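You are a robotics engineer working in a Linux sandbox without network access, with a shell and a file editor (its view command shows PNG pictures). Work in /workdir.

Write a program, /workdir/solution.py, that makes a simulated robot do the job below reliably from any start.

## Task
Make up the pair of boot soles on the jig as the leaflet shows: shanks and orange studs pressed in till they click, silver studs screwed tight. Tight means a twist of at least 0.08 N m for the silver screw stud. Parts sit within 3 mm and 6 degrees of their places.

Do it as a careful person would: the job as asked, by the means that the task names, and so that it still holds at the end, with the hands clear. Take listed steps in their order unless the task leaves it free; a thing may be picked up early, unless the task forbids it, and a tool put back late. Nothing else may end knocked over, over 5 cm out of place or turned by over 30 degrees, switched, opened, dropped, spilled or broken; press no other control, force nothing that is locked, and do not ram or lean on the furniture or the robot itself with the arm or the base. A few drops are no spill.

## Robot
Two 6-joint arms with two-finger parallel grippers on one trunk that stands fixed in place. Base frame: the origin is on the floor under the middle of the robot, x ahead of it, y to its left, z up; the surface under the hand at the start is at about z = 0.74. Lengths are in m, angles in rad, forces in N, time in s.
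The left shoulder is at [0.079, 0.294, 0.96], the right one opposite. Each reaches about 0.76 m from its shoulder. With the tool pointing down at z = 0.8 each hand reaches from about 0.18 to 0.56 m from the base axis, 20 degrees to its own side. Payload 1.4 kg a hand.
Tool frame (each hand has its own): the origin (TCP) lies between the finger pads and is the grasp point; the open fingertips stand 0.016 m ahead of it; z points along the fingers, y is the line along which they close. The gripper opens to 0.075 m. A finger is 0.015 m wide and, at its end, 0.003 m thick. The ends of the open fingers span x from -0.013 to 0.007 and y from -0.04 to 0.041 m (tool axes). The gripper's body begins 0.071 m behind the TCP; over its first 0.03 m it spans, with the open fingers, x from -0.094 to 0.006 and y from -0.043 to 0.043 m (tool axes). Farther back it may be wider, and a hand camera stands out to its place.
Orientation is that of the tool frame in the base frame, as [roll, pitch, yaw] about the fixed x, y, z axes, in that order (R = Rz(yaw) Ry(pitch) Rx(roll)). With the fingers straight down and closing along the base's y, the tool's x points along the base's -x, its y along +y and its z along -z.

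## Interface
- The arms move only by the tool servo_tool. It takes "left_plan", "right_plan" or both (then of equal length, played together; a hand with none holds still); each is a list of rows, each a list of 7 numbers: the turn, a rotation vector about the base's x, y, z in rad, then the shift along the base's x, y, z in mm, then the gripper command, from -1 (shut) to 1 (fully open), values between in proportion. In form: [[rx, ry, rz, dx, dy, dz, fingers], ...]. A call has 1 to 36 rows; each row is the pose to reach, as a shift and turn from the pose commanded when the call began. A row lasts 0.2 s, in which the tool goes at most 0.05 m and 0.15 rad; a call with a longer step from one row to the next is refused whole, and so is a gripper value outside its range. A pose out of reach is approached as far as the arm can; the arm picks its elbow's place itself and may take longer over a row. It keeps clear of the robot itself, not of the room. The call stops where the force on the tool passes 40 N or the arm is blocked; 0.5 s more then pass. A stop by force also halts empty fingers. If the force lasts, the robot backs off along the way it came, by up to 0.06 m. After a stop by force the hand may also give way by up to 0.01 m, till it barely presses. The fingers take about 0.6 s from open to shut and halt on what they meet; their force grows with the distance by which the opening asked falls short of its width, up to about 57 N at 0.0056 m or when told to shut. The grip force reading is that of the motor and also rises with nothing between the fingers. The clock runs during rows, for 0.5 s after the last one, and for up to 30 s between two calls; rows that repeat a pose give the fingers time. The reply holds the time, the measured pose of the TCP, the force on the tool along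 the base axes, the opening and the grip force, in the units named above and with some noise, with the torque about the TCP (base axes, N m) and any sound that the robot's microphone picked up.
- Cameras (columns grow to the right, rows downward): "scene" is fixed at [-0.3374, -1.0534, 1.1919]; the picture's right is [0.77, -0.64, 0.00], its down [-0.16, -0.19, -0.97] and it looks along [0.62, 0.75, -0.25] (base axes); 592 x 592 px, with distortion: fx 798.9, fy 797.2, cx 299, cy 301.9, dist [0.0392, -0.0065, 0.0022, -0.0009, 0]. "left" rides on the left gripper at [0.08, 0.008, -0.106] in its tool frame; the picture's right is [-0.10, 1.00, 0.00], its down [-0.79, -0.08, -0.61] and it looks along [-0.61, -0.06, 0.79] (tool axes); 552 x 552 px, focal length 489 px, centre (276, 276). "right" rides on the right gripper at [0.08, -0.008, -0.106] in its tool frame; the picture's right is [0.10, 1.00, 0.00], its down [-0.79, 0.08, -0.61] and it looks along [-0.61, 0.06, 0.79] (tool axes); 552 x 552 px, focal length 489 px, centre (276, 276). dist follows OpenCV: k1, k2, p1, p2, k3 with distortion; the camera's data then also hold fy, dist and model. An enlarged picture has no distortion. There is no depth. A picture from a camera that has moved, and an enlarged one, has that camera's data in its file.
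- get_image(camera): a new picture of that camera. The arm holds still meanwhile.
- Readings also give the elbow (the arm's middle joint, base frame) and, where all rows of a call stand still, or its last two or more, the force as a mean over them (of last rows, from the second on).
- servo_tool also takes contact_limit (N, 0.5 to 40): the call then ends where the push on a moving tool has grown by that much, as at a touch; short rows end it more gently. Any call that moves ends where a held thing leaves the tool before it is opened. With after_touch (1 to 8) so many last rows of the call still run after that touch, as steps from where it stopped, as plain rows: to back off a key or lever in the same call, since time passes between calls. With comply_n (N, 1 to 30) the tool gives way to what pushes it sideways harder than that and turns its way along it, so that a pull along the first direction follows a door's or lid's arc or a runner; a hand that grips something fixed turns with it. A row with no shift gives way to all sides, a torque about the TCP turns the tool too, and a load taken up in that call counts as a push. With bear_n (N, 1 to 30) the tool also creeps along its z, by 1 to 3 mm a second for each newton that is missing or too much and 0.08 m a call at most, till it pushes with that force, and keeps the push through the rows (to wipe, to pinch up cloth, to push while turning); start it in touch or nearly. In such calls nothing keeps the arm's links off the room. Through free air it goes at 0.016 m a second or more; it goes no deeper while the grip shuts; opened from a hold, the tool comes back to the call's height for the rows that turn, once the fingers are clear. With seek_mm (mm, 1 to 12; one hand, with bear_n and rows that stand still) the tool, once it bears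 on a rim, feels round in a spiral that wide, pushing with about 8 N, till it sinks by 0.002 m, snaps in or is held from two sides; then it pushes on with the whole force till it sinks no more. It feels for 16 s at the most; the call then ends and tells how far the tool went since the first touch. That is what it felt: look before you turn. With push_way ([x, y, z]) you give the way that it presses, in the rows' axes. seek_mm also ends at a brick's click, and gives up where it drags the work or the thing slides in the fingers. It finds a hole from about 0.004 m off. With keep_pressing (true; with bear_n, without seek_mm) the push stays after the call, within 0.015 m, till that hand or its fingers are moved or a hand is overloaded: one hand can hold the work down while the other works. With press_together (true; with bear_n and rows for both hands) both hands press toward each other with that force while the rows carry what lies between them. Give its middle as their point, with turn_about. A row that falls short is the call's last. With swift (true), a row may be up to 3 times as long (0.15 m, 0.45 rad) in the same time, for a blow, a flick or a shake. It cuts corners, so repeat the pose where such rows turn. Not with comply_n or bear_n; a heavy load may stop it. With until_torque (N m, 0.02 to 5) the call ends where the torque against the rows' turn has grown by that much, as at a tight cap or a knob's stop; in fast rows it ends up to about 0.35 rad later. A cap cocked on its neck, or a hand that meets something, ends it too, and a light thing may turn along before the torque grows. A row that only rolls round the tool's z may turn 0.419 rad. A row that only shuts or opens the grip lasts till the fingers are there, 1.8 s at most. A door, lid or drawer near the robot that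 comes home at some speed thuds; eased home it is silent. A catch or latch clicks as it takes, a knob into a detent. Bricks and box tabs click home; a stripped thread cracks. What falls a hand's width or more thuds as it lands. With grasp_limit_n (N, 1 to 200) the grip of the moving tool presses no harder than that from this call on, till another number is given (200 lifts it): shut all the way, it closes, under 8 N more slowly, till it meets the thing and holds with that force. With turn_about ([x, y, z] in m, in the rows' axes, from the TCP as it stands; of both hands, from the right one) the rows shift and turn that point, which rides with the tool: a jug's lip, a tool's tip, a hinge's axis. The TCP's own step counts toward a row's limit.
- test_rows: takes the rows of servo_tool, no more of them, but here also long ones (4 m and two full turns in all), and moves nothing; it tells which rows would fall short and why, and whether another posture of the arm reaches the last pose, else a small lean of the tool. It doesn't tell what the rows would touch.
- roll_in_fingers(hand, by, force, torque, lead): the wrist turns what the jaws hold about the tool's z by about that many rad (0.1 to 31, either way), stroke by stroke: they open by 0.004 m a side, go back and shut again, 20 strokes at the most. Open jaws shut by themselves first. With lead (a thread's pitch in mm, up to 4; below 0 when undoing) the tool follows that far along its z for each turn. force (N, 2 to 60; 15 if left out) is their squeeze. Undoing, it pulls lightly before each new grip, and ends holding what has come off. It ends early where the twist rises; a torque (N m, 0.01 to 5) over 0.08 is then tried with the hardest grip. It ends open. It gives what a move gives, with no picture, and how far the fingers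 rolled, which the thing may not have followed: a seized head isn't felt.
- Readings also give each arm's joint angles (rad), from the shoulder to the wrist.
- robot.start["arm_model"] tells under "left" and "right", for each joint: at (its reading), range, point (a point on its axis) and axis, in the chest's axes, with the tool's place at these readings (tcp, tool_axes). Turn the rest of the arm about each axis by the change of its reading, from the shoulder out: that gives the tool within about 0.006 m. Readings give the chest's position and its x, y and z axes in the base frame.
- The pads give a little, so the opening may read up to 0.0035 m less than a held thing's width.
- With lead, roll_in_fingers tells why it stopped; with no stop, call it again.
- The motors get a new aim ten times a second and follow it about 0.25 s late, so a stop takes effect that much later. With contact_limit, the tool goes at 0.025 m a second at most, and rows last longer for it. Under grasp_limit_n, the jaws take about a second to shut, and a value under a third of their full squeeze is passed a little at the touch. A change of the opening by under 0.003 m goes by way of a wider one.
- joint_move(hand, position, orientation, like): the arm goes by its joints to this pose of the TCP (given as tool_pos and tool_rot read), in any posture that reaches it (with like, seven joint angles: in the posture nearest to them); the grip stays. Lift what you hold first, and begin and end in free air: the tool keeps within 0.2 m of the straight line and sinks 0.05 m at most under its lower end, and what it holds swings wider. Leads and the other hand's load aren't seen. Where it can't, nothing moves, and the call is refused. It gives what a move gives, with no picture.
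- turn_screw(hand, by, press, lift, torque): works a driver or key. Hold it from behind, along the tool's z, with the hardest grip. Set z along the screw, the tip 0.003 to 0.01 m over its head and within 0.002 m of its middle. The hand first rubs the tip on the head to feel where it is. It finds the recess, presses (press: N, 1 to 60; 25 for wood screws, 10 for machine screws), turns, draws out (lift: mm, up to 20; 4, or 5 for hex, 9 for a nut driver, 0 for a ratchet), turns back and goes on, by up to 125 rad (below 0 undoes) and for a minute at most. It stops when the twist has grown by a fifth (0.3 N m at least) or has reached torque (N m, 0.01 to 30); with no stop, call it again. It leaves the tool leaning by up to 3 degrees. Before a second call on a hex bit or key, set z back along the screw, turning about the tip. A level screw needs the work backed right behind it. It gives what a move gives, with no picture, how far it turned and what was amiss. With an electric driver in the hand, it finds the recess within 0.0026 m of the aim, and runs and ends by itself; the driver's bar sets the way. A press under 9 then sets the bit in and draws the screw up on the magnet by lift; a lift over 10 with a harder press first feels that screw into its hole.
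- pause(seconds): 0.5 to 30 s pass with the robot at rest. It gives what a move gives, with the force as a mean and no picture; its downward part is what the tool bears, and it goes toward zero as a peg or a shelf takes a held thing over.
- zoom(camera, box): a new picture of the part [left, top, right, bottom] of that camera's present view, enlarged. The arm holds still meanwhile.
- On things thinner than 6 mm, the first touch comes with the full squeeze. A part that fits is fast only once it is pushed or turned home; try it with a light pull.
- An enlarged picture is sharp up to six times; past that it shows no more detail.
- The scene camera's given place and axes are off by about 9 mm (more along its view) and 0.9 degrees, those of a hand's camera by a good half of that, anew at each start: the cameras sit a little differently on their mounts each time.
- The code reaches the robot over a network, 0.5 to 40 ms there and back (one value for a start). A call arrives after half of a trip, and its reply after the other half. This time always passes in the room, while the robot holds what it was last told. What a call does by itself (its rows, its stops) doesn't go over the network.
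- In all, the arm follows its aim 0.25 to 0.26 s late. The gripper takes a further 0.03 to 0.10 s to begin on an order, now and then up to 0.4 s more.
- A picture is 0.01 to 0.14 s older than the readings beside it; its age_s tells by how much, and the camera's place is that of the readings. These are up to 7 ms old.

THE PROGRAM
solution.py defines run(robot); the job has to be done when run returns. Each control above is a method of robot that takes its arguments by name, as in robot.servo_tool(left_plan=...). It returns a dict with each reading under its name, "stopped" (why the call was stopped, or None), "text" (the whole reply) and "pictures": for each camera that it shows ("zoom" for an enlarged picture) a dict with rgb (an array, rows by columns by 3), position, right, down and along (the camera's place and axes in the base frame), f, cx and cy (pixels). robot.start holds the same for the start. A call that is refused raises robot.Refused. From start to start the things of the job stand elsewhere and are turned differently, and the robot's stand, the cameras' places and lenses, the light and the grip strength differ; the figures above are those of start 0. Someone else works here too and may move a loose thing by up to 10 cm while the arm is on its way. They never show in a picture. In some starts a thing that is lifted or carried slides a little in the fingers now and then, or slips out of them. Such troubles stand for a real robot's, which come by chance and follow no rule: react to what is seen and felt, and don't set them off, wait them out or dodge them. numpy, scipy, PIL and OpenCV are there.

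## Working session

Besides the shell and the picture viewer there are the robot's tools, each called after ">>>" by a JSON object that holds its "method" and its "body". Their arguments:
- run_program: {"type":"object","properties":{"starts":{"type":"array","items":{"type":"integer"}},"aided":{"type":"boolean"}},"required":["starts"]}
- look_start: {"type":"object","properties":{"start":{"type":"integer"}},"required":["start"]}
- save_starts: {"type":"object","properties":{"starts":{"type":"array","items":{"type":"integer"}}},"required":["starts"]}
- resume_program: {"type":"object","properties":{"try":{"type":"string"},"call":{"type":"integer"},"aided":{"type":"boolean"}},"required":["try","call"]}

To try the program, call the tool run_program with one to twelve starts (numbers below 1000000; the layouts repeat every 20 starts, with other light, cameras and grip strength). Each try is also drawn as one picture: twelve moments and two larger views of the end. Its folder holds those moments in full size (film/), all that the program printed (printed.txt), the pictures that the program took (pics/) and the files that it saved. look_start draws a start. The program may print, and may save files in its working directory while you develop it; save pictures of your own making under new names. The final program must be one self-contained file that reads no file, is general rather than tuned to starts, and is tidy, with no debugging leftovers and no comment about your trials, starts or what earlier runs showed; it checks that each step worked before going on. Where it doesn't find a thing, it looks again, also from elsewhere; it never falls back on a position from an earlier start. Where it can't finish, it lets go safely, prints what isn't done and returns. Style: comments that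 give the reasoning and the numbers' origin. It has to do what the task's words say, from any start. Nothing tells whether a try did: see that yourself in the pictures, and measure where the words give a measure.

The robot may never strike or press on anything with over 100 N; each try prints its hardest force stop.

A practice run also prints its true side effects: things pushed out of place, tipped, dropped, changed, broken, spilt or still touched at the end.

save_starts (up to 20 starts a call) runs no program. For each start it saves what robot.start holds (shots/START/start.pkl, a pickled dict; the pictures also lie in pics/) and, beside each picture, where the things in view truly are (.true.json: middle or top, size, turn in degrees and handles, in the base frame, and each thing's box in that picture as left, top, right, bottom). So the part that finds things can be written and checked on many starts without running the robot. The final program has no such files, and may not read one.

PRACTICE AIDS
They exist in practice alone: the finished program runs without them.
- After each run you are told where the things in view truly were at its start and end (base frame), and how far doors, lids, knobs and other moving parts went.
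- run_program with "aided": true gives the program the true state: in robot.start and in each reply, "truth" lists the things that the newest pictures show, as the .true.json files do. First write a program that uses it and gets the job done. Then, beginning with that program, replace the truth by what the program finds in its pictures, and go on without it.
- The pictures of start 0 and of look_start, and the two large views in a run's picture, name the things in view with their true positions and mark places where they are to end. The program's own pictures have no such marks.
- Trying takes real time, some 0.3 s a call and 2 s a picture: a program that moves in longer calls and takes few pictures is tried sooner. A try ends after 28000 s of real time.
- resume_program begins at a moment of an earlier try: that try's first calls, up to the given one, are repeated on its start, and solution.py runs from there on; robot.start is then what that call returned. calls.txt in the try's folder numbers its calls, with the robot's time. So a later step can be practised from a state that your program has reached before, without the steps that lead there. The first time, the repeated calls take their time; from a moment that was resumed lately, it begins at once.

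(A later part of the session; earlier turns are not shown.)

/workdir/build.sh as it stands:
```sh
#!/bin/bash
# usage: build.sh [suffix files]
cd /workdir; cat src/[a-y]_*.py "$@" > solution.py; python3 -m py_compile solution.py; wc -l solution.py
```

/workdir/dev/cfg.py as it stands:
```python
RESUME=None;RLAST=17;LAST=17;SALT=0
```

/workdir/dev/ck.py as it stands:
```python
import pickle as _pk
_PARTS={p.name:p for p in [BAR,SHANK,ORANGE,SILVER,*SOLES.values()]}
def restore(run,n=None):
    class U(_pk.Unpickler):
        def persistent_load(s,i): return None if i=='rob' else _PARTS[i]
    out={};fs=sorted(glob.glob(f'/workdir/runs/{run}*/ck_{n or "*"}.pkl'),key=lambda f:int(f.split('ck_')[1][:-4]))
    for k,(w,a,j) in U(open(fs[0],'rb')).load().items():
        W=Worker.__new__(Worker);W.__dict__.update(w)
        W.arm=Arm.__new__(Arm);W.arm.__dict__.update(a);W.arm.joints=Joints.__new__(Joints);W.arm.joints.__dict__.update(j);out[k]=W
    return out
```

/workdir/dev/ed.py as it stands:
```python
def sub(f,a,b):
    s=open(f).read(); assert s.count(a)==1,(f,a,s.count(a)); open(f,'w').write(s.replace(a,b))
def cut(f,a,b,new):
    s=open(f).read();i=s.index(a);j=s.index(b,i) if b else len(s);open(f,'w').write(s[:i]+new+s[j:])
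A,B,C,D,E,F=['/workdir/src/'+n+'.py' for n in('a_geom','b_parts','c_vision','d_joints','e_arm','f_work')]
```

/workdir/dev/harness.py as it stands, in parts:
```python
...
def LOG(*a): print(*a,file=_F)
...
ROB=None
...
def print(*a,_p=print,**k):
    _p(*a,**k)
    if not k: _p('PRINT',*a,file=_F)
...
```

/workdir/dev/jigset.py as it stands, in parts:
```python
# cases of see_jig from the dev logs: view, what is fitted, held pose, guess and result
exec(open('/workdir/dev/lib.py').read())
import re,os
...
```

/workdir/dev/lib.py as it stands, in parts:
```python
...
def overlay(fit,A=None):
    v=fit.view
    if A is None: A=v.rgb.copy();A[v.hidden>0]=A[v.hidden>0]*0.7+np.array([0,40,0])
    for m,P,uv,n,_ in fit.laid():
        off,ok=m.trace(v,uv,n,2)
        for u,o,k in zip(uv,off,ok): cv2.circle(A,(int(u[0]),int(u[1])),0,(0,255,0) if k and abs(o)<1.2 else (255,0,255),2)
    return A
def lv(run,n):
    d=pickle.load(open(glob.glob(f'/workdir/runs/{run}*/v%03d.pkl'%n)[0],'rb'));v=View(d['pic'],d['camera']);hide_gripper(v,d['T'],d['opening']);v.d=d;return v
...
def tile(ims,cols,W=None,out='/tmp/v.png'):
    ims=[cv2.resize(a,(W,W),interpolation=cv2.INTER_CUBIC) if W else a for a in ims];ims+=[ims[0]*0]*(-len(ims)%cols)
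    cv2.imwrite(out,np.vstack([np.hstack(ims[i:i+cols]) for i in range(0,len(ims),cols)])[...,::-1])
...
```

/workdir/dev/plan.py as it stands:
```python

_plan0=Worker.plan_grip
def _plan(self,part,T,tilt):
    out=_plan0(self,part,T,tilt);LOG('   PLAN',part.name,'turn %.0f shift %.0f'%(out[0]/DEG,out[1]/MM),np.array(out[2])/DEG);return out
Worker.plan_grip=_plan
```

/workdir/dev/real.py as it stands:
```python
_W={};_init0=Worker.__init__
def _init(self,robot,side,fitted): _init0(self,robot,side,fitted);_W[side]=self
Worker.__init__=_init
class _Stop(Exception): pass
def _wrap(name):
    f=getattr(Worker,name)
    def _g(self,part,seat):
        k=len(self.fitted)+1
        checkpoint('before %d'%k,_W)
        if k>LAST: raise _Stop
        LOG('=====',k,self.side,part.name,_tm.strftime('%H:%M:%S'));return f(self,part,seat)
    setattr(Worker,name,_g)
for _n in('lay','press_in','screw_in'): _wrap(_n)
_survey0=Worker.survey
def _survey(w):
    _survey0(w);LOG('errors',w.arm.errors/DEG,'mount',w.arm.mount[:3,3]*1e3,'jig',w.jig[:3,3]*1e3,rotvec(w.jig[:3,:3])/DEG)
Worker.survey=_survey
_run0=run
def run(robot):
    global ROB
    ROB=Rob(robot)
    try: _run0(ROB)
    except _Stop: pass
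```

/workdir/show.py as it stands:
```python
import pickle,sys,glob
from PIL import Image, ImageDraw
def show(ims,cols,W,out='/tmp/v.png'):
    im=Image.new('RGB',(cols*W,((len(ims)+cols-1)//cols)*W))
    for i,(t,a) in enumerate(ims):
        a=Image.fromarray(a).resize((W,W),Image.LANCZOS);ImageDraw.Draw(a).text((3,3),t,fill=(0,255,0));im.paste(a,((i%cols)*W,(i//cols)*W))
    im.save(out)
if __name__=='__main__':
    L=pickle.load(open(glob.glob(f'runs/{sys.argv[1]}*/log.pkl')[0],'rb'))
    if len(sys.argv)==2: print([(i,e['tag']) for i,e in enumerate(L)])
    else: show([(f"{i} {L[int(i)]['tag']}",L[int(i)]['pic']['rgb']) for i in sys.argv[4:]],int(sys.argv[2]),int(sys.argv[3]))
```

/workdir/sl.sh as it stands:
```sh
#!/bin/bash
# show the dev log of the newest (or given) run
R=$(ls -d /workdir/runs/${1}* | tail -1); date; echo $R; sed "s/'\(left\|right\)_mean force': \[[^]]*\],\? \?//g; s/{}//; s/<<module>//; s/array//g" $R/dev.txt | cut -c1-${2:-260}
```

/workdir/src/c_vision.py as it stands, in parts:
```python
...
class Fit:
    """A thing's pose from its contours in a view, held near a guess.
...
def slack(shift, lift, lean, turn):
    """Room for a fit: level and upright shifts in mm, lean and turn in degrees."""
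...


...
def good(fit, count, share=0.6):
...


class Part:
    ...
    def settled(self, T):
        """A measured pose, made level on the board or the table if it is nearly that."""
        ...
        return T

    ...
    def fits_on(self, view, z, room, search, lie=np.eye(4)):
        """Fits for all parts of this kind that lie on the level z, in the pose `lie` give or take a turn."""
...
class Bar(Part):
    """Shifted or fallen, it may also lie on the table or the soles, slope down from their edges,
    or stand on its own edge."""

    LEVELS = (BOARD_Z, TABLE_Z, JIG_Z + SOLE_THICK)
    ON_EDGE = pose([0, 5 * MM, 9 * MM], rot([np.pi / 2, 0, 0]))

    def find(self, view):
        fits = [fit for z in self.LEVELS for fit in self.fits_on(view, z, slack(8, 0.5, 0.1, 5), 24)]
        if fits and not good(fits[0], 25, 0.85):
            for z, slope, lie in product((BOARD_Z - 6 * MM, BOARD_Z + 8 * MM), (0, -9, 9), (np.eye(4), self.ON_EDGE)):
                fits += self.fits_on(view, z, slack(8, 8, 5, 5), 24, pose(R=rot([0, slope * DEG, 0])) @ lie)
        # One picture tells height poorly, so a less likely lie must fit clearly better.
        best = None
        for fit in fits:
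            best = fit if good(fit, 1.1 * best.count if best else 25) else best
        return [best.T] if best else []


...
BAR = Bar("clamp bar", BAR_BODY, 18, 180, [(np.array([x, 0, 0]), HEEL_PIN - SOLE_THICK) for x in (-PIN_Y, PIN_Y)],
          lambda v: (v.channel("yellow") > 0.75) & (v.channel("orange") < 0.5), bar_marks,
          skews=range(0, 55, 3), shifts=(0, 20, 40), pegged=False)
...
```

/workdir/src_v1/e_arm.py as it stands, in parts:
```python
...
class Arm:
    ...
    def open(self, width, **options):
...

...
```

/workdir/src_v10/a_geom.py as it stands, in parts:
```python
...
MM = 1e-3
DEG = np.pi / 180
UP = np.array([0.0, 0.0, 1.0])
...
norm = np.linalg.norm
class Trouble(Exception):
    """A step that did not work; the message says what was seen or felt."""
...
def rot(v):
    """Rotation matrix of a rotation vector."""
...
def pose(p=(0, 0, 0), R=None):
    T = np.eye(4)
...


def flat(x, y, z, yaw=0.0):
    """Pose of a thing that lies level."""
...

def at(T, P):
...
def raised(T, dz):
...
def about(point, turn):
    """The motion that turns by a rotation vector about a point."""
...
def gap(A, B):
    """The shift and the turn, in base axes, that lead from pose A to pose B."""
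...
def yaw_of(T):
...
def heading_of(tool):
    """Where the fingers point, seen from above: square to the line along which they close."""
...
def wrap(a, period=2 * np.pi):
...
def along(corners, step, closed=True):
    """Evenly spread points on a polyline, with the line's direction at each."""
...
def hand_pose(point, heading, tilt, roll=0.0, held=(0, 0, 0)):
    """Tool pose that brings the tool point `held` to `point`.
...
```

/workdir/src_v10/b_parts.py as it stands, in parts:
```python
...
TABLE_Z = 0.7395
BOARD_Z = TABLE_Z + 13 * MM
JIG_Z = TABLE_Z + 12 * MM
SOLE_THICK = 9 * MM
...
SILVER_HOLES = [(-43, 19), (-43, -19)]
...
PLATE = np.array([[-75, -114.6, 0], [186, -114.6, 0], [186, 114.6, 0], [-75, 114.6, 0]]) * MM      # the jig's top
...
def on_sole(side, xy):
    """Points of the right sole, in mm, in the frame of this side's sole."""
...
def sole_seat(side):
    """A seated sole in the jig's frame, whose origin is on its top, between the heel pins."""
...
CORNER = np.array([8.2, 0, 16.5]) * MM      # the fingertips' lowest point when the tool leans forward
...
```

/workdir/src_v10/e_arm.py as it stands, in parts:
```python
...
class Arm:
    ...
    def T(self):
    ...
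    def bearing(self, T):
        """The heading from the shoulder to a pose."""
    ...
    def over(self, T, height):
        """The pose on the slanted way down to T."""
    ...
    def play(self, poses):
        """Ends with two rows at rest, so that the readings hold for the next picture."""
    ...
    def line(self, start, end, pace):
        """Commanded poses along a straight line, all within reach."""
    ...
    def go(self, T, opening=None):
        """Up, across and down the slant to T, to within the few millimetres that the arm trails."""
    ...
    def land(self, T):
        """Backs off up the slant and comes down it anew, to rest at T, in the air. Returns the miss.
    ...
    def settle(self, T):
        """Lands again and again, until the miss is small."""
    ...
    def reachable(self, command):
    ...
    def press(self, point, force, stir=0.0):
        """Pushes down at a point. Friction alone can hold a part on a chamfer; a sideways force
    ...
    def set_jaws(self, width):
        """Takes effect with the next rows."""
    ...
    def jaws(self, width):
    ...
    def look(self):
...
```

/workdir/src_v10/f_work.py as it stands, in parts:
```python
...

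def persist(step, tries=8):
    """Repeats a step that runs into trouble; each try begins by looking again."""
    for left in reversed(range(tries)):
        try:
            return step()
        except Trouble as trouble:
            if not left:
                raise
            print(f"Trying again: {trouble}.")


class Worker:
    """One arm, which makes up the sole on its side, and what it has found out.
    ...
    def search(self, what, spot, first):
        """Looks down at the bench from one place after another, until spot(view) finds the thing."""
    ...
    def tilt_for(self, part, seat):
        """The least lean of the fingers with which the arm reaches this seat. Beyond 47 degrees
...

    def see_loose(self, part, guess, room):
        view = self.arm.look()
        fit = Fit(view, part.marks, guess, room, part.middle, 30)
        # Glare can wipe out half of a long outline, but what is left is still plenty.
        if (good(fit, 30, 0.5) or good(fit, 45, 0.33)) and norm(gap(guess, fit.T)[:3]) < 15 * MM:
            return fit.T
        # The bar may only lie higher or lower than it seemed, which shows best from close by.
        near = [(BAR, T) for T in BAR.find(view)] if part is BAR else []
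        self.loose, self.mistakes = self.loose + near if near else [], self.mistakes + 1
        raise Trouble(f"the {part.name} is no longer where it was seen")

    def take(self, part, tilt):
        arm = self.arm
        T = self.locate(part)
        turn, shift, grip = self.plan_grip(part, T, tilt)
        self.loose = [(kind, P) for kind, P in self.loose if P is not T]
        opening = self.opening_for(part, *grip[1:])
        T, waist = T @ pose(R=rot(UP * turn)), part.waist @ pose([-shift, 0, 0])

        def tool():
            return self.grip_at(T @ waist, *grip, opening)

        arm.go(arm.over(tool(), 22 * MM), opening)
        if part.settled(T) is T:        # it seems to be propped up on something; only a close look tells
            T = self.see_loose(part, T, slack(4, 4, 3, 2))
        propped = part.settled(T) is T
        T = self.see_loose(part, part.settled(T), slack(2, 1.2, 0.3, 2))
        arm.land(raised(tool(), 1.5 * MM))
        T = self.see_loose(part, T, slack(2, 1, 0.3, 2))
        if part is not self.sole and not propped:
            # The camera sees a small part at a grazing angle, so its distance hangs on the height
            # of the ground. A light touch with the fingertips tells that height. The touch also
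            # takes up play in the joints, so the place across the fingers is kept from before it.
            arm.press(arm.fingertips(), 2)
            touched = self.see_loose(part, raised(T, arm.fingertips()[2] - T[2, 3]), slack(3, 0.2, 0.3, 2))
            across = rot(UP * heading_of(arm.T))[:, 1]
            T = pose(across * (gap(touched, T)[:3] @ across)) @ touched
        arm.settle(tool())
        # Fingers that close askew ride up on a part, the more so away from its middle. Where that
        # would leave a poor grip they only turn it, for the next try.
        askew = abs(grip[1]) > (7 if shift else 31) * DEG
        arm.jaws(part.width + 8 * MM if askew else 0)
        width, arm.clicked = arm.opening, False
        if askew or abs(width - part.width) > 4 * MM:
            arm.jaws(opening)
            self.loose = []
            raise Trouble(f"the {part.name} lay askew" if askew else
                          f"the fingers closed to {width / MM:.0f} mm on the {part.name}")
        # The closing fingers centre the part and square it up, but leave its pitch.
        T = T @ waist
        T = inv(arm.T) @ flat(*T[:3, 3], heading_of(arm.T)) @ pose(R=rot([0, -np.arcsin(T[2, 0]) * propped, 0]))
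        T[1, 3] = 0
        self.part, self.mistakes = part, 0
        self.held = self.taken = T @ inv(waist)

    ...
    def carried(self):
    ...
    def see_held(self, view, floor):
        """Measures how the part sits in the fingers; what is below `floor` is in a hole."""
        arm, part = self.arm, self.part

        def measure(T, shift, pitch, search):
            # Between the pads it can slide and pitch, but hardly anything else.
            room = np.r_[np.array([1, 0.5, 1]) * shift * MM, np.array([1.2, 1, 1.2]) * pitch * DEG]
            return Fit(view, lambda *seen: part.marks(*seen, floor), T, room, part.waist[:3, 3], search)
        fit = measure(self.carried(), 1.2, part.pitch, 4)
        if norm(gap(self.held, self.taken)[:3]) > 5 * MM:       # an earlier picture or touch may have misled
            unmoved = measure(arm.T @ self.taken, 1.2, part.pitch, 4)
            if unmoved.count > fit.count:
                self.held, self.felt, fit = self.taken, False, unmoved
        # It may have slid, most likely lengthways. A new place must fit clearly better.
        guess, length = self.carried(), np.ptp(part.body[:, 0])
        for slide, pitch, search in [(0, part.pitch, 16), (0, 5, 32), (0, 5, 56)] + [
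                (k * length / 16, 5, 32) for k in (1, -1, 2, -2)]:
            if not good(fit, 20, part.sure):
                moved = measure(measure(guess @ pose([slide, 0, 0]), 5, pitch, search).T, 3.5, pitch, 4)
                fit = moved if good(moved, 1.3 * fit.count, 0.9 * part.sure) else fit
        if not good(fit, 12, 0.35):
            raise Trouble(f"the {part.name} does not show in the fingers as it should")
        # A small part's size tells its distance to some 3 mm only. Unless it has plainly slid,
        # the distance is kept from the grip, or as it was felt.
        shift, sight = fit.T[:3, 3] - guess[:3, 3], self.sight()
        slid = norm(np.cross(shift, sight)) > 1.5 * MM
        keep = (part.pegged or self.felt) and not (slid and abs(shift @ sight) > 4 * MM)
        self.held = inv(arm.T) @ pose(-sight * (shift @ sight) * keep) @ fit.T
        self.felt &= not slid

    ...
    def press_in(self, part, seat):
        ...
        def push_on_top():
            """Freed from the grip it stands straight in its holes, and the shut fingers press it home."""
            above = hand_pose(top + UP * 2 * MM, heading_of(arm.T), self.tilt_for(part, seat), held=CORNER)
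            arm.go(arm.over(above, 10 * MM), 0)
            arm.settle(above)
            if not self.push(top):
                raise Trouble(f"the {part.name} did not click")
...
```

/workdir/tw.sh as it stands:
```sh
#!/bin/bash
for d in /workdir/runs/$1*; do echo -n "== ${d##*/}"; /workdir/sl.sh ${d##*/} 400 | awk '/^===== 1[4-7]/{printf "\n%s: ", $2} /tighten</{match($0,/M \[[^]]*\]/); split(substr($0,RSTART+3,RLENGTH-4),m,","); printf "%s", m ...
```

```bash
cd /workdir && cat > /tmp/e.py <<'E'
exec(open('/workdir/dev/ed.py').read())
cut(C,'    LEVELS = (BOARD_Z','        # One picture tells height','''    LIES = (np.eye(4), pose([0, 5 * MM, 9 * MM], rot([np.pi / 2, 0, 0])))

    def find(self, view):
        fits = []
        for lie, z in product(self.LIES, (BOARD_Z, TABLE_Z, JIG_Z + SOLE_THICK)):
            fits += self.fits_on(view, z, slack(8, 0.5, 0.1, 5), 24, lie)
            if not fits or good(fits[0], 25, 0.85):
                return [fit.T for fit in fits[:1]]
        for lie, z, slope in product(self.LIES, (BOARD_Z - 6 * MM, BOARD_Z + 8 * MM), (0, -9, 9)):
            fits += self.fits_on(view, z, slack(8, 8, 5, 5), 24, pose(R=rot([0, slope * DEG, 0])) @ lie)
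''')
E
sed -i 's/^cut/#cut/' /dev/null; python3 - <<'E'
exec(open('/workdir/dev/ed.py').read())
cut(C,'    LEVELS = (BOARD_Z','        # One picture tells height','''    LIES = (np.eye(4), pose([0, 5 * MM, 9 * MM], rot([np.pi / 2, 0, 0])))

    def find(self, view):
        fits = [fit for lie, z in product(self.LIES, (BOARD_Z, TABLE_Z, JIG_Z + SOLE_THICK))
                for fit in self.fits_on(view, z, np.abs(np.reshape(slack(8, 0.5, 0.1, 5), (2, 3)) @ lie[:3, :3]).ravel() + 1e-9, 24, lie)]
        if fits and not good(fits[0], 25, 0.85):
            for lie, z, slope in product(self.LIES, (BOARD_Z - 6 * MM, BOARD_Z + 8 * MM), (0, -9, 9)):
                fits += self.fits_on(view, z, slack(8, 8, 5, 5), 24, pose(R=rot([0, slope * DEG, 0])) @ lie)
''')
E
cat > /tmp/b.py <<'E'
exec(open('/workdir/dev/lib.py').read())
import time
F=[];f0=Fit.__init__
def f(s,*a,**k): f0(s,*a,**k);F.append(s)
Fit.__init__=f
def desc(T):
    c=at(T,UP*5*MM)*1e3;return '%s yaw %4.0f slope %5.1f roll %5.1f'%(c.round(0),wrap(yaw_of(T),np.pi)/DEG,np.arcsin(T[2,0])/DEG*np.sign(np.cos(yaw_of(T))),np.arcsin(abs(T[2,1]))/DEG)
cases=[('035_start92',35,37),('035_start92',36,37),('035_start92',38,39),('033_start62',47,49),('033_start62',48,49),('033_start63',36,37),('033_start71',35,45),('033_start71',44,45),('033_start71',46,47),('031_start41',48,49)]
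ims=[]
for run,n,m in cases:
    F.clear();v=lv(run,n);t=time.time();out=BAR.find(v)
    b=[x for x in F if out and x.T is out[0]]
    print(run,n,'%.1fs'%(time.time()-t),len(F),desc(out[0])+' share %.2f n %d #%d'%(b[0].share,b[0].count,F.index(b[0])) if out else None,'| best',max([(x.count,round(x.share,2)) for x in F],default=0))
    w=lv(run,m)
    for sl,se in((slack(4,4,3,2),30),(slack(8,8,4,4),60),(slack(10,10,4,4),90)):
        g=Fit(w,BAR.marks,out[0],sl,BAR.middle,se);print('      ',se,desc(g.T),round(g.share,2),g.count)
    ims.append(overlay(g))
tile(ims,5,330)
E
python3 /tmp/b.py
```

```text
035_start92 35 0.7s 18 [ 661. -243.  751.] yaw   43 slope  -9.4 roll   2.9 share 0.85 n 140 #8 | best (140, 0.85)
       30 [ 659. -243.  756.] yaw   42 slope  -9.7 roll   3.6 0.37 90
       60 [ 659. -243.  756.] yaw   42 slope  -9.8 roll   3.7 0.36 89
       90 [ 659. -243.  756.] yaw   42 slope  -9.7 roll   3.7 0.37 90
035_start92 36 0.8s 18 [ 664. -243.  749.] yaw   43 slope  -9.1 roll   4.3 share 0.93 n 148 #8 | best (148, 0.93)
       30 [ 659. -243.  756.] yaw   42 slope  -9.7 roll   3.7 0.37 91
       60 [ 659. -243.  756.] yaw   42 slope  -9.7 roll   3.8 0.37 90
       90 [ 659. -243.  756.] yaw   42 slope  -9.7 roll   3.7 0.36 89
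035_start92 38 0.7s 18 [ 664. -243.  749.] yaw   43 slope  -9.0 roll   3.4 share 0.87 n 148 #8 | best (148, 0.87)
       30 [ 659. -242.  755.] yaw   42 slope  -9.5 roll   3.7 0.74 204
       60 [ 659. -242.  755.] yaw   42 slope  -9.5 roll   3.7 0.74 205
       90 [ 659. -242.  755.] yaw   42 slope  -9.5 roll   3.7 0.73 203
033_start62 47 0.7s 18 [ 558. -129.  762.] yaw   25 slope  -0.0 roll  90.0 share 0.74 n 67 #3 | best (72, 0.78)
       30 [ 562. -132.  760.] yaw   26 slope   3.4 roll  83.8 0.6 165
       60 [ 566. -131.  756.] yaw   26 slope   5.4 roll  84.5 0.67 186
       90 [ 567. -130.  756.] yaw   26 slope   5.5 roll  84.5 0.68 190
033_start62 48 0.8s 18 [ 563. -125.  762.] yaw   23 slope   0.0 roll  90.0 share 0.79 n 111 #3 | best (121, 0.84)
       30 [ 566. -131.  759.] yaw   26 slope   2.8 roll  84.0 0.64 191
       60 [ 568. -130.  756.] yaw   26 slope   4.5 roll  85.5 0.61 184
       90 [ 569. -129.  756.] yaw   26 slope   4.8 roll  85.2 0.66 197
033_start63 36 0.8s 18 [ 678. -226.  744.] yaw   -2 slope  -0.0 roll   0.0 share 0.81 n 135 #1 | best (139, 0.84)
       30 [ 682. -225.  742.] yaw   -2 slope   1.0 roll   1.5 0.99 249
       60 [ 682. -225.  742.] yaw   -2 slope   1.0 roll   1.5 0.98 248
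       90 [ 682. -225.  742.] yaw   -2 slope   1.0 roll   1.5 0.98 247
033_start71 35 0.8s 17 [ 604. -129.  761.] yaw   38 slope   0.0 roll  90.0 share 0.80 n 74 #3 | best (75, 0.81)
       30 [ 606. -126.  759.] yaw   39 slope   4.4 roll  80.6 0.74 182
       60 [ 614. -119.  753.] yaw   38 slope   7.4 roll  79.3 0.85 207
       90 [ 614. -118.  752.] yaw   38 slope   7.6 roll  79.1 0.85 207
033_start71 44 0.7s 18 [ 598. -126.  761.] yaw   35 slope   0.0 roll  90.0 share 0.88 n 88 #3 | best (95, 0.95)
       30 [ 605. -127.  759.] yaw   39 slope   4.2 roll  80.5 0.75 184
       60 [ 613. -119.  753.] yaw   38 slope   7.3 roll  79.3 0.86 208
       90 [ 614. -118.  752.] yaw   38 slope   7.6 roll  79.1 0.85 207
033_start71 46 0.9s 17 [ 616. -119.  749.] yaw   39 slope -10.2 roll  79.1 share 0.75 n 93 #13 | best (93, 0.75)
       30 [ 617. -116.  751.] yaw   39 slope  -6.9 roll  81.6 0.53 95
       60 [ 616. -116.  745.] yaw   39 slope   2.0 roll  82.7 0.75 161
       90 [ 616. -115.  746.] yaw   39 slope   2.9 roll  82.4 0.79 171
031_start41 48 1.0s 18 [492.  -5. 769.] yaw   85 slope  -0.0 roll  90.0 share 0.98 n 232 #5 | best (235, 0.99)
       30 [494.  -5. 768.] yaw   85 slope   0.7 roll  88.9 0.79 238
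       60 [492.  -2. 765.] yaw   86 slope   0.4 roll  79.8 0.71 213
       90 [494.  -5. 768.] yaw   85 slope   0.7 roll  88.8 0.8 239sed: couldn't edit /dev/null: not a regular file
```

```bash
cd /workdir && python3 - <<'E'
import re,glob,numpy as np
z=[]
for d in sorted(glob.glob('runs/03[0245]_*/dev.txt')):
    L=open(d).read().split('\n');step=None
    for i,l in enumerate(L):
        if l.startswith('====='): step=l.split(None,3)[3][:9]
        if ' land<take<' in l:
            m=re.search(r'off \[([^\]]*)\]',L[i+1])
            if m: z.append((step,float(m.group(1).split()[2])))
for s in sorted({a for a,_ in z}):
    v=np.array([b for a,b in z if a==s]);print(s,len(v),v.mean().round(1),v.std().round(1),np.sort(v)[-4:])
E
./sl.sh 033_start63 200 | grep -A1 ' land<take<' | grep LAND | tail -3
./sl.sh 035_start87 300 | awk '/^===== 16/{p=1} /^===== 17/{p=0} p' | grep -v 'fit\|MISS\|pic' | tail -13 | sed 's/ F \[[^]]*\]//; s/{.until_torque[^}]*}//; s/turn_home<persist<//' | cut -c1-200
```

```text
clamp bar 88 0.8 1.2 [3.1 3.8 3.9 4.1]
left sole 46 0.4 0.7 [1.4 1.5 1.8 2.3]
orange st 331 0.1 1.1 [2.1 2.7 2.9 3.4]
right sol 46 0.3 0.9 [1.4 1.6 1.8 2.7]
shank 07: 24 0.6 1.3 [2.2 2.4 2.9 3.1]
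shank 12: 20 0.5 0.7 [1.1 1.1 1.1 2.5]
shank 14: 22 0.5 1.1 [1.5 1.7 1.9 2. ]
shank 15: 22 0.5 0.9 [1.4 1.6 1.8 1.9]
silver st 155 0.0 1.0 [1.5 1.6 1.7 2.2]
   LAND lead [-1.3 2.1 -7.9] [-0.2 0.4 0.2] off [3.1 0.9 10.2] [0.3 -0.9 -0.1]
   LAND lead [-1.5 1.8 -7.6] [0.1 0.4 0.1] off [4.1 -0.4 10.6] [-0.1 -0.9 0.3]
   LAND lead [-2.1 2.0 -8.9] [-0.1 0.5 0.1] off [2.2 -0.5 9.8] [0.3 -0.3 -0.2]
#568 t=1019.4  left screw_in {'swift': True} (11, ([-2.6, -7.1, -0.3])) -> [464.8 40.9 783.5] M [-0.04, 0.12, -0.03] w 0.0266 0.0   5.5s
#569 t=1021.0  left jaws<turn_home<persist  (3, ([0.0, 0.0, 0.0])) -> [465.1 42.2 782.7] M [-0.08, -0.05, -0.01] w 0.0141 21.8   3.5s
#570 t=1027.6  left screw_in  (24, ([2.3, 7.5, -0.9])) -> [468.6 52.4 781.9] M [-0.03, -0.05, 0.15] w 0.0141 21.8   22.6s
#571 t=1030.7  left screw_in {'swift': True} (11, ([-2.6, -7.1, -0.1])) -> [463.6 43.0 782.0] M [-0.03, -0.04, 0.01] w 0.0264 0.1   6.7s
#572 t=1032.2  left jaws<turn_home<persist  (3, ([0.0, 0.0, 0.0])) -> [464.3 42.4 782.0] M [-0.01, 0.02, -0.03] w 0.0142 22.0   4.2s
#573 t=1033.4  left screw_in  (24, ([3.0, 6.2, -0.2])) -> [462.5 41.4 782.0] M [-0.05, 0.03, 0.01] w 0.0143 22.1 stopped in row 3 (left hand): the torque grew by the amount asked; the commanded pose i
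   TEXT ['stopped in row 3 (left hand): the torque grew by the amount asked; the commanded pose is now the measured one']
#574 t=1034.3  left tighten<turn_home<persist  (2, ([-0.1, 0.0, 0.0])) -> [462.7 41.5 782.0] M [-0.01, 0.06, 0.11] w 0.0143 21.7   3.1s
#575 t=1035.2  left tighten<turn_home<persist  (2, ([-0.1, 0.0, 0.0])) -> [463.2 42.1 782.2] M [-0.01, -0.05, 0.24] w 0.0143 22.1   3.4s
#576 t=1036.1  left tighten<turn_home<persist  (2, ([-0.1, 0.0, 0.0])) -> [462.4 41.3 782.0] M [0.0, 0.01, 0.28] w 0.0143 22.2   3.4s
#577 t=1037.0  left tighten<turn_home<persist  (2, ([0.2, -0.2, 0.0])) -> [462.4 41.2 782.0] M [-0.06, -0.03, 0.07] w 0.0143 22.2   4.2s
#578 t=1038.4  left jaws<let_go<screw_in  (3, ([0.0, 0.0, 0.0])) -> [463.6 40.0 783.7] M [-0.04, -0.02, 0.01] w 0.0275 0.0   2.4s
CHECKPOINT before 17 578
```

```bash
cd /workdir && ./tw.sh 035 | grep '^1[67]' | cut -c1-70 | paste - - | head -12; ls runs/035_start87/film; grep -i "silver" runs/035_start87/*.txt | grep -v "^runs/035_start87/dev\|calls" | head; cat > /tmp/a.py <<'E'
exec(open('/workdir/dev/lib.py').read());exec(open('/workdir/dev/ck.py').read())
import re
for run in ('035_start87','035_start86','035_start89'):
    W=restore(run)['left'];txt=open(f'/workdir/runs/{run}/dev.txt').read();i=txt.index('===== 17')
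    pics=[int(p) for p in re.findall(r"pic (\d+) left \['see_work",txt[i:])]
    seat=W.jig@sole_seat('left')@pose(on_sole('left',SILVER_HOLES[0]))
    print(run,'jig yaw',yaw_of(W.jig)/DEG,'seat',seat[:3,3],'bearing',W.arm.bearing(seat)/DEG)
    for n in pics[:3]:
        v=lv(run,n);fs=[Fit(v,silver_marks,flat(*seat[:3,3],a*DEG),slack(3,2,1,8),search=24) for a in range(0,60,10)];f=max(fs,key=lambda f:f.count)
        print('  ',n,round(wrap(yaw_of(f.T),np.pi/3)/DEG,1),round(f.share,2),f.count,f.T[:3,3])
E
python3 /tmp/a.py
```

```text
16: ............ [S r3 -0.02] 0.14 0.22 0.28 0.12	17: ............ [S r3 0.05] 0.15 0.24 0.32 0.14
16: ............ [S r3 0.01] 0.11 0.24 0.28 0.07	17: ............ [S r3 0.01] 0.1 0.25 0.23 0.31 0.13
16: ............ [S r3 0.03] 0.16 0.23 0.29 0.13	17: ............ [S r3 0.02] 0.09 0.18 0.26 0.07
16: ............ [S r3 0.01] 0.12 0.22 0.32 0.15	17: ............ [S r3 0.07] 0.12 0.26 0.13
16: ............ [S r3 0.05] 0.18 0.28 0.1	17: ............ [S r3 0.06] 0.16 0.25 0.33 0.15
16: ........... [S r24 -0.14] 0.0 0.09 0.13 0.18 0.14 0.16 0.19 0.18 0	17: ............ [S r3 0.0] 0.16 0.26 0.23
16: ............ [S r3 0.01] 0.13 0.22 0.31 0.03	17: ............ [S r3 -0.01] 0.09 0.11 0.26 0.08
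16: ............ [S r3 0.02] 0.12 0.2 0.26 0.07	17: ............ [S r3 0.04] 0.19 0.26 0.2
16: ............ [S r3 0.14] 0.13 0.25 0.32 0.12	17: ............ [S r3 0.07] 0.16 0.24 0.28 0.13
16: ............ [S r4 -0.13] 0.05 0.22 0.22 0.28 0.08	17: ............ [S r3 -0.01] 0.16 0.21 0.19 0.21 0.22 0.22 0.2 0.23 0
16: ............ [S r3 0.02] 0.17 0.23 0.37 0.15	17: ............ [S r3 0.06] 0.18 0.24 0.37 0.13
00_0s.png
01_42s.png
02_92s.png
03_131s.png
04_192s.png
05_270s.png
06_421s.png
07_587s.png
08_733s.png
09_860s.png
10_1063s.png
11_1185s.png
035_start87 jig yaw 0.3065022490800669 seat [0.465 0.051 0.76 ] bearing -31.53731074064242
   169 -3.4 0.76 121 [0.463 0.05  0.763]
   170 -3.9 0.72 118 [0.463 0.05  0.762]
   171 -3.5 0.72 115 [0.463 0.05  0.763]
035_start86 jig yaw 0.053107438100657364 seat [0.474 0.048 0.76 ] bearing -31.300427022314132
   174 -1.8 0.75 115 [0.472 0.047 0.763]
   175 -3.0 0.72 113 [0.472 0.047 0.763]
   176 -1.6 0.75 115 [0.472 0.046 0.763]
035_start89 jig yaw 0.5048099771521802 seat [0.473 0.053 0.76 ] bearing -30.867613450035876
   168 -0.6 0.79 116 [0.471 0.052 0.763]
   169 -1.3 0.76 112 [0.471 0.052 0.763]
   170 -1.8 0.77 112 [0.471 0.052 0.763]
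```

```bash
cd /workdir && python3 -c "
import cv2
a=cv2.imread('runs/035_start87/film.png');print(a.shape);b=cv2.imread('runs/035_start87/film/11_1185s.png');print(b.shape)
h=a.shape[0];cv2.imwrite('/tmp/v.png',a[int(h*0.52):])"
```

```text
(1000, 1280, 3)
(400, 640, 3)
```

View /tmp/v.png

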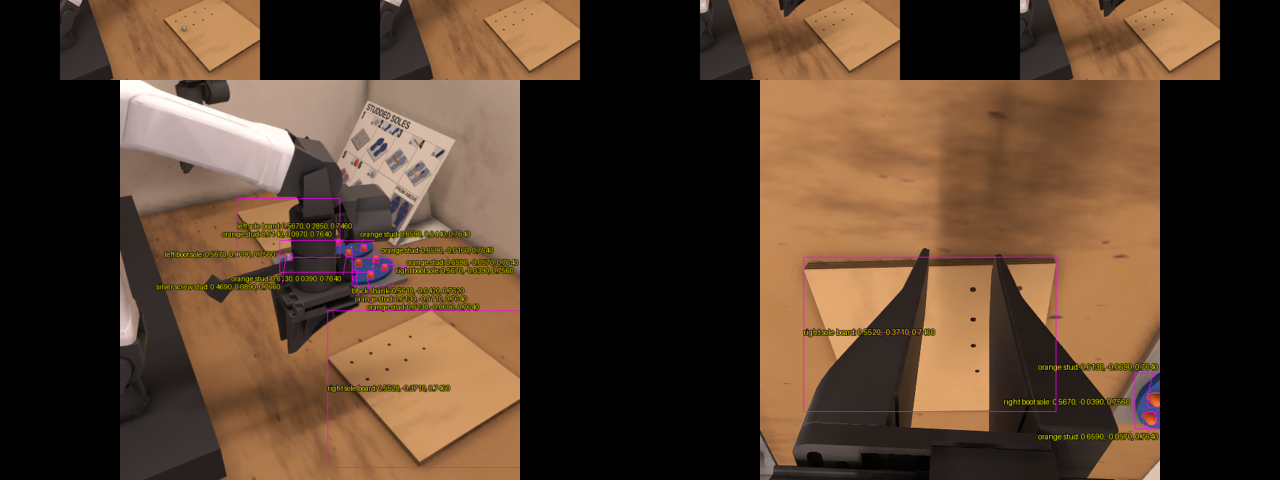

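```bash
cd /workdir && python3 - <<'E'
exec(open('/workdir/dev/ed.py').read())
cut(C,'    LIES = (np.eye(4)','        # One picture tells height','''    LIES = (np.eye(4), pose([0, 5 * MM, 9 * MM], rot([np.pi / 2, 0, 0])))

    def find(self, view):
        fits = [fit for z in (BOARD_Z, TABLE_Z, JIG_Z + SOLE_THICK)
                for fit in self.fits_on(view, z, slack(8, 0.5, 0.1, 5), 24)]
        if fits and not good(fits[0], 25, 0.85):
            # Half its length over the board's edge, it slopes by 11 degrees; with its end on it, by 6.
            for z, slope, lie in product((BOARD_Z - 6 * MM, BOARD_Z + 8 * MM), (0, -9, 9), self.LIES):
                fits += self.fits_on(view, z, slack(8, 8, 5, 5), 24, pose(R=rot([0, slope * DEG, 0])) @ lie)
''')
cut(F,'    def see_loose(self','    def take(self','''    def see_loose(self, part, guess, room):
        view, wide = self.arm.look(), 1 + (room[0] > 5 * MM)
        fit = Fit(view, part.marks, guess, room, part.middle, 30 * wide)
        # Glare can wipe out half of a long outline, but what is left is still plenty.
        if (good(fit, 30, 0.5) or good(fit, 45, 0.33)) and norm(gap(guess, fit.T)[:3]) < 15 * MM * wide:
            return fit.T
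        # The bar may only lie higher or lower than it seemed, which shows best from close by.
        near = [(BAR, T) for T in BAR.find(view)] if part is BAR else []
        self.loose, self.mistakes = self.loose + near if near else [], self.mistakes + 1
        raise Trouble(f"the {part.name} is no longer where it was seen")

    def shove(self, bar, tilt):
        """Presses on the bar with shut fingers and draws it aside, away from what is nearest. That
        tips it off its edge, or frees it from what leaves no room for a finger."""
        arm, middle = self.arm, at(bar, BAR.body.mean(0))
        others = np.array([*at(self.jig, along(PLATE, 10 * MM)[0]), *(T[:3, 3] for _, T in self.loose)]) - middle
        way = rot(UP * yaw_of(bar))[:, 1]
        way *= -np.sign(way @ min(others, key=norm))
        top = middle + UP * (abs(bar[2, 1:3]) @ np.ptp(BAR.body[:, 1:], axis=0) / 2)
        self.poise(top, tilt)
        arm.press(top, 4)
        arm.play(arm.line(arm.sent, arm.reachable(pose(way * 30 * MM) @ arm.sent), 5 * MM))

    def poise(self, top, tilt):
        """Brings the shut fingers to 2 mm over a point."""
        above = hand_pose(top + UP * 2 * MM, heading_of(self.arm.T), tilt, held=CORNER)
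        self.arm.go(self.arm.over(above, 10 * MM), 0)
        self.arm.settle(above)

''')
sub(F,'''        arm.go(arm.over(tool(), 22 * MM), opening)
        if part.settled(T) is T:        # it seems to be propped up on something; only a close look tells
            T = self.see_loose(part, T, slack(4, 4, 3, 2))
        propped = part.settled(T) is T
        T = self.see_loose(part, part.settled(T), slack(2, 1.2, 0.3, 2))
        arm.land(raised(tool(), 1.5 * MM))
''','''        def give_up(why, shove):
            if shove:
                self.shove(T, grip[0])
            self.loose = []
            raise Trouble(f"the {part.name} {why}")

        arm.go(arm.over(tool(), 22 * MM), opening)
        if part.settled(T) is T:        # it seems to be propped up on something; only a close look tells
            T = self.see_loose(part, T, slack(8, 8, 4, 4))
        if abs(T[2, 1]) > np.sin(25 * DEG):
            give_up("stood on its edge", part is BAR)
        propped = part.settled(T) is T
        T = self.see_loose(part, part.settled(T), slack(2, 1.2, 0.3, 2))
        if arm.land(raised(tool(), 1.5 * MM))[2] < -5.5 * MM:       # in free air it misses by 4 mm at most
            give_up("left no room for a finger", part is BAR)
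''')
sub(F,'''            arm.jaws(opening)
            self.loose = []
            raise Trouble(f"the {part.name} lay askew" if askew else
                          f"the fingers closed to {width / MM:.0f} mm on the {part.name}")
''','''            arm.jaws(opening)
            give_up("lay askew" if askew else f"let the fingers close to {width / MM:.0f} mm", part is BAR and not askew)
''')
sub(F,'''            above = hand_pose(top + UP * 2 * MM, heading_of(arm.T), self.tilt_for(part, seat), held=CORNER)
            arm.go(arm.over(above, 10 * MM), 0)
            arm.settle(above)
''','''            self.poise(top, self.tilt_for(part, seat))
''')
sub(F,'''        if norm(gap(self.held, self.taken)[:3]) > 5 * MM:       # an earlier picture or touch may have misled
''','''        drift = gap(self.held, self.taken)
        if norm(drift[:3]) > 5 * MM or norm(drift[3:]) > 4 * DEG:       # an earlier picture or touch may have misled
''')
sub(F,'def persist(step, tries=8):','def persist(step, tries=12):')
E
grep -n 'persist(' src/*.py; awk 'length>120{print FILENAME": "FNR}' src/*.py
```

```text
src/f_work.py:3:def persist(step, tries=12):
src/f_work.py:420:        return persist(once)
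src/f_work.py:462:            persist(push_on_top, 3)
src/f_work.py:508:        persist(turn_home, 3)
src/g_run.py:18:            persist(lambda: use(side).survey())
src/g_run.py:32:            persist(worker.withdraw, 2)
src/f_work.py: 257
```

```bash
cd /workdir && python3 - <<'E'
exec(open('/workdir/dev/ed.py').read())
sub(F,'''        def give_up(why, shove):
            if shove:
''','''        def give_up(why, shove=True):
            if part is BAR and shove:
''')
sub(F,'''        if abs(T[2, 1]) > np.sin(25 * DEG):
            give_up("stood on its edge", part is BAR)
''','''        if part is BAR and abs(T[2, 1]) > np.sin(25 * DEG):
            give_up("stood on its edge")
''')
sub(F,'''        if arm.land(raised(tool(), 1.5 * MM))[2] < -5.5 * MM:       # in free air it misses by 4 mm at most
            give_up("left no room for a finger", part is BAR)
''','''        too_high = -arm.land(raised(tool(), 1.5 * MM))[2]
        if part is BAR and too_high > 5.5 * MM:     # in free air a landing misses by 4 mm at most
            give_up("left no room for a finger")
''')
sub(F,'''mm", part is BAR and not askew)''','''mm", not askew)''')
E
awk 'length>120{print FILENAME": "FNR}' src/*.py
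cat > dev/drop.py <<'E'
# lets go of one part in mid-carry, to exercise the recovery
_enter0=Worker.enter;_drop={}
def _enter(self,seat):
    if not _drop:
        rng=np.random.default_rng(int(abs(ROB.start['left_tool_pos'][0]*1e4+ROB.start['right_tool_pos'][1]*1e5))+SALT)
        _drop.update(step=int(rng.choice(DROPS)),f=rng.uniform(0.35,0.85),roll=rng.choice([0,0,-0.6,0.6]));LOG('DROPPLAN',_drop)
    if len(self.fitted)+1==_drop['step'] and 'done' not in _drop:
        _drop['done']=1;arm=self.arm;cnt=[0]
        def send(poses,**k):
            del arm.send
            n=int(len(poses)*_drop['f'])
            arm.send(poses[:n]);g=arm.grip
            if _drop['roll'] and self.part is BAR:
                c=self.carried();arm.send(arm.line(arm.sent,arm.reachable(about(c[:3,3],c[:3,0]*_drop['roll'])@arm.sent),0.02))
            arm.set_jaws(self.part.width+14*MM);arm.send([arm.sent]*3);arm.grip=g;arm.send([arm.sent]*3)
            print('TEST: let go at',arm.T[:3,3]*1e3)
            return 'the held thing left the tool'
        arm.send=send
    return _enter0(self,seat)
Worker.enter=_enter
E
echo 'RESUME=None;RLAST=3;LAST=3;SALT=1;DROPS=[3]' > dev/cfg.py; ./build.sh dev/harness.py dev/cfg.py dev/real.py dev/plan.py dev/drop.py
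```

```text
1681 solution.py
```

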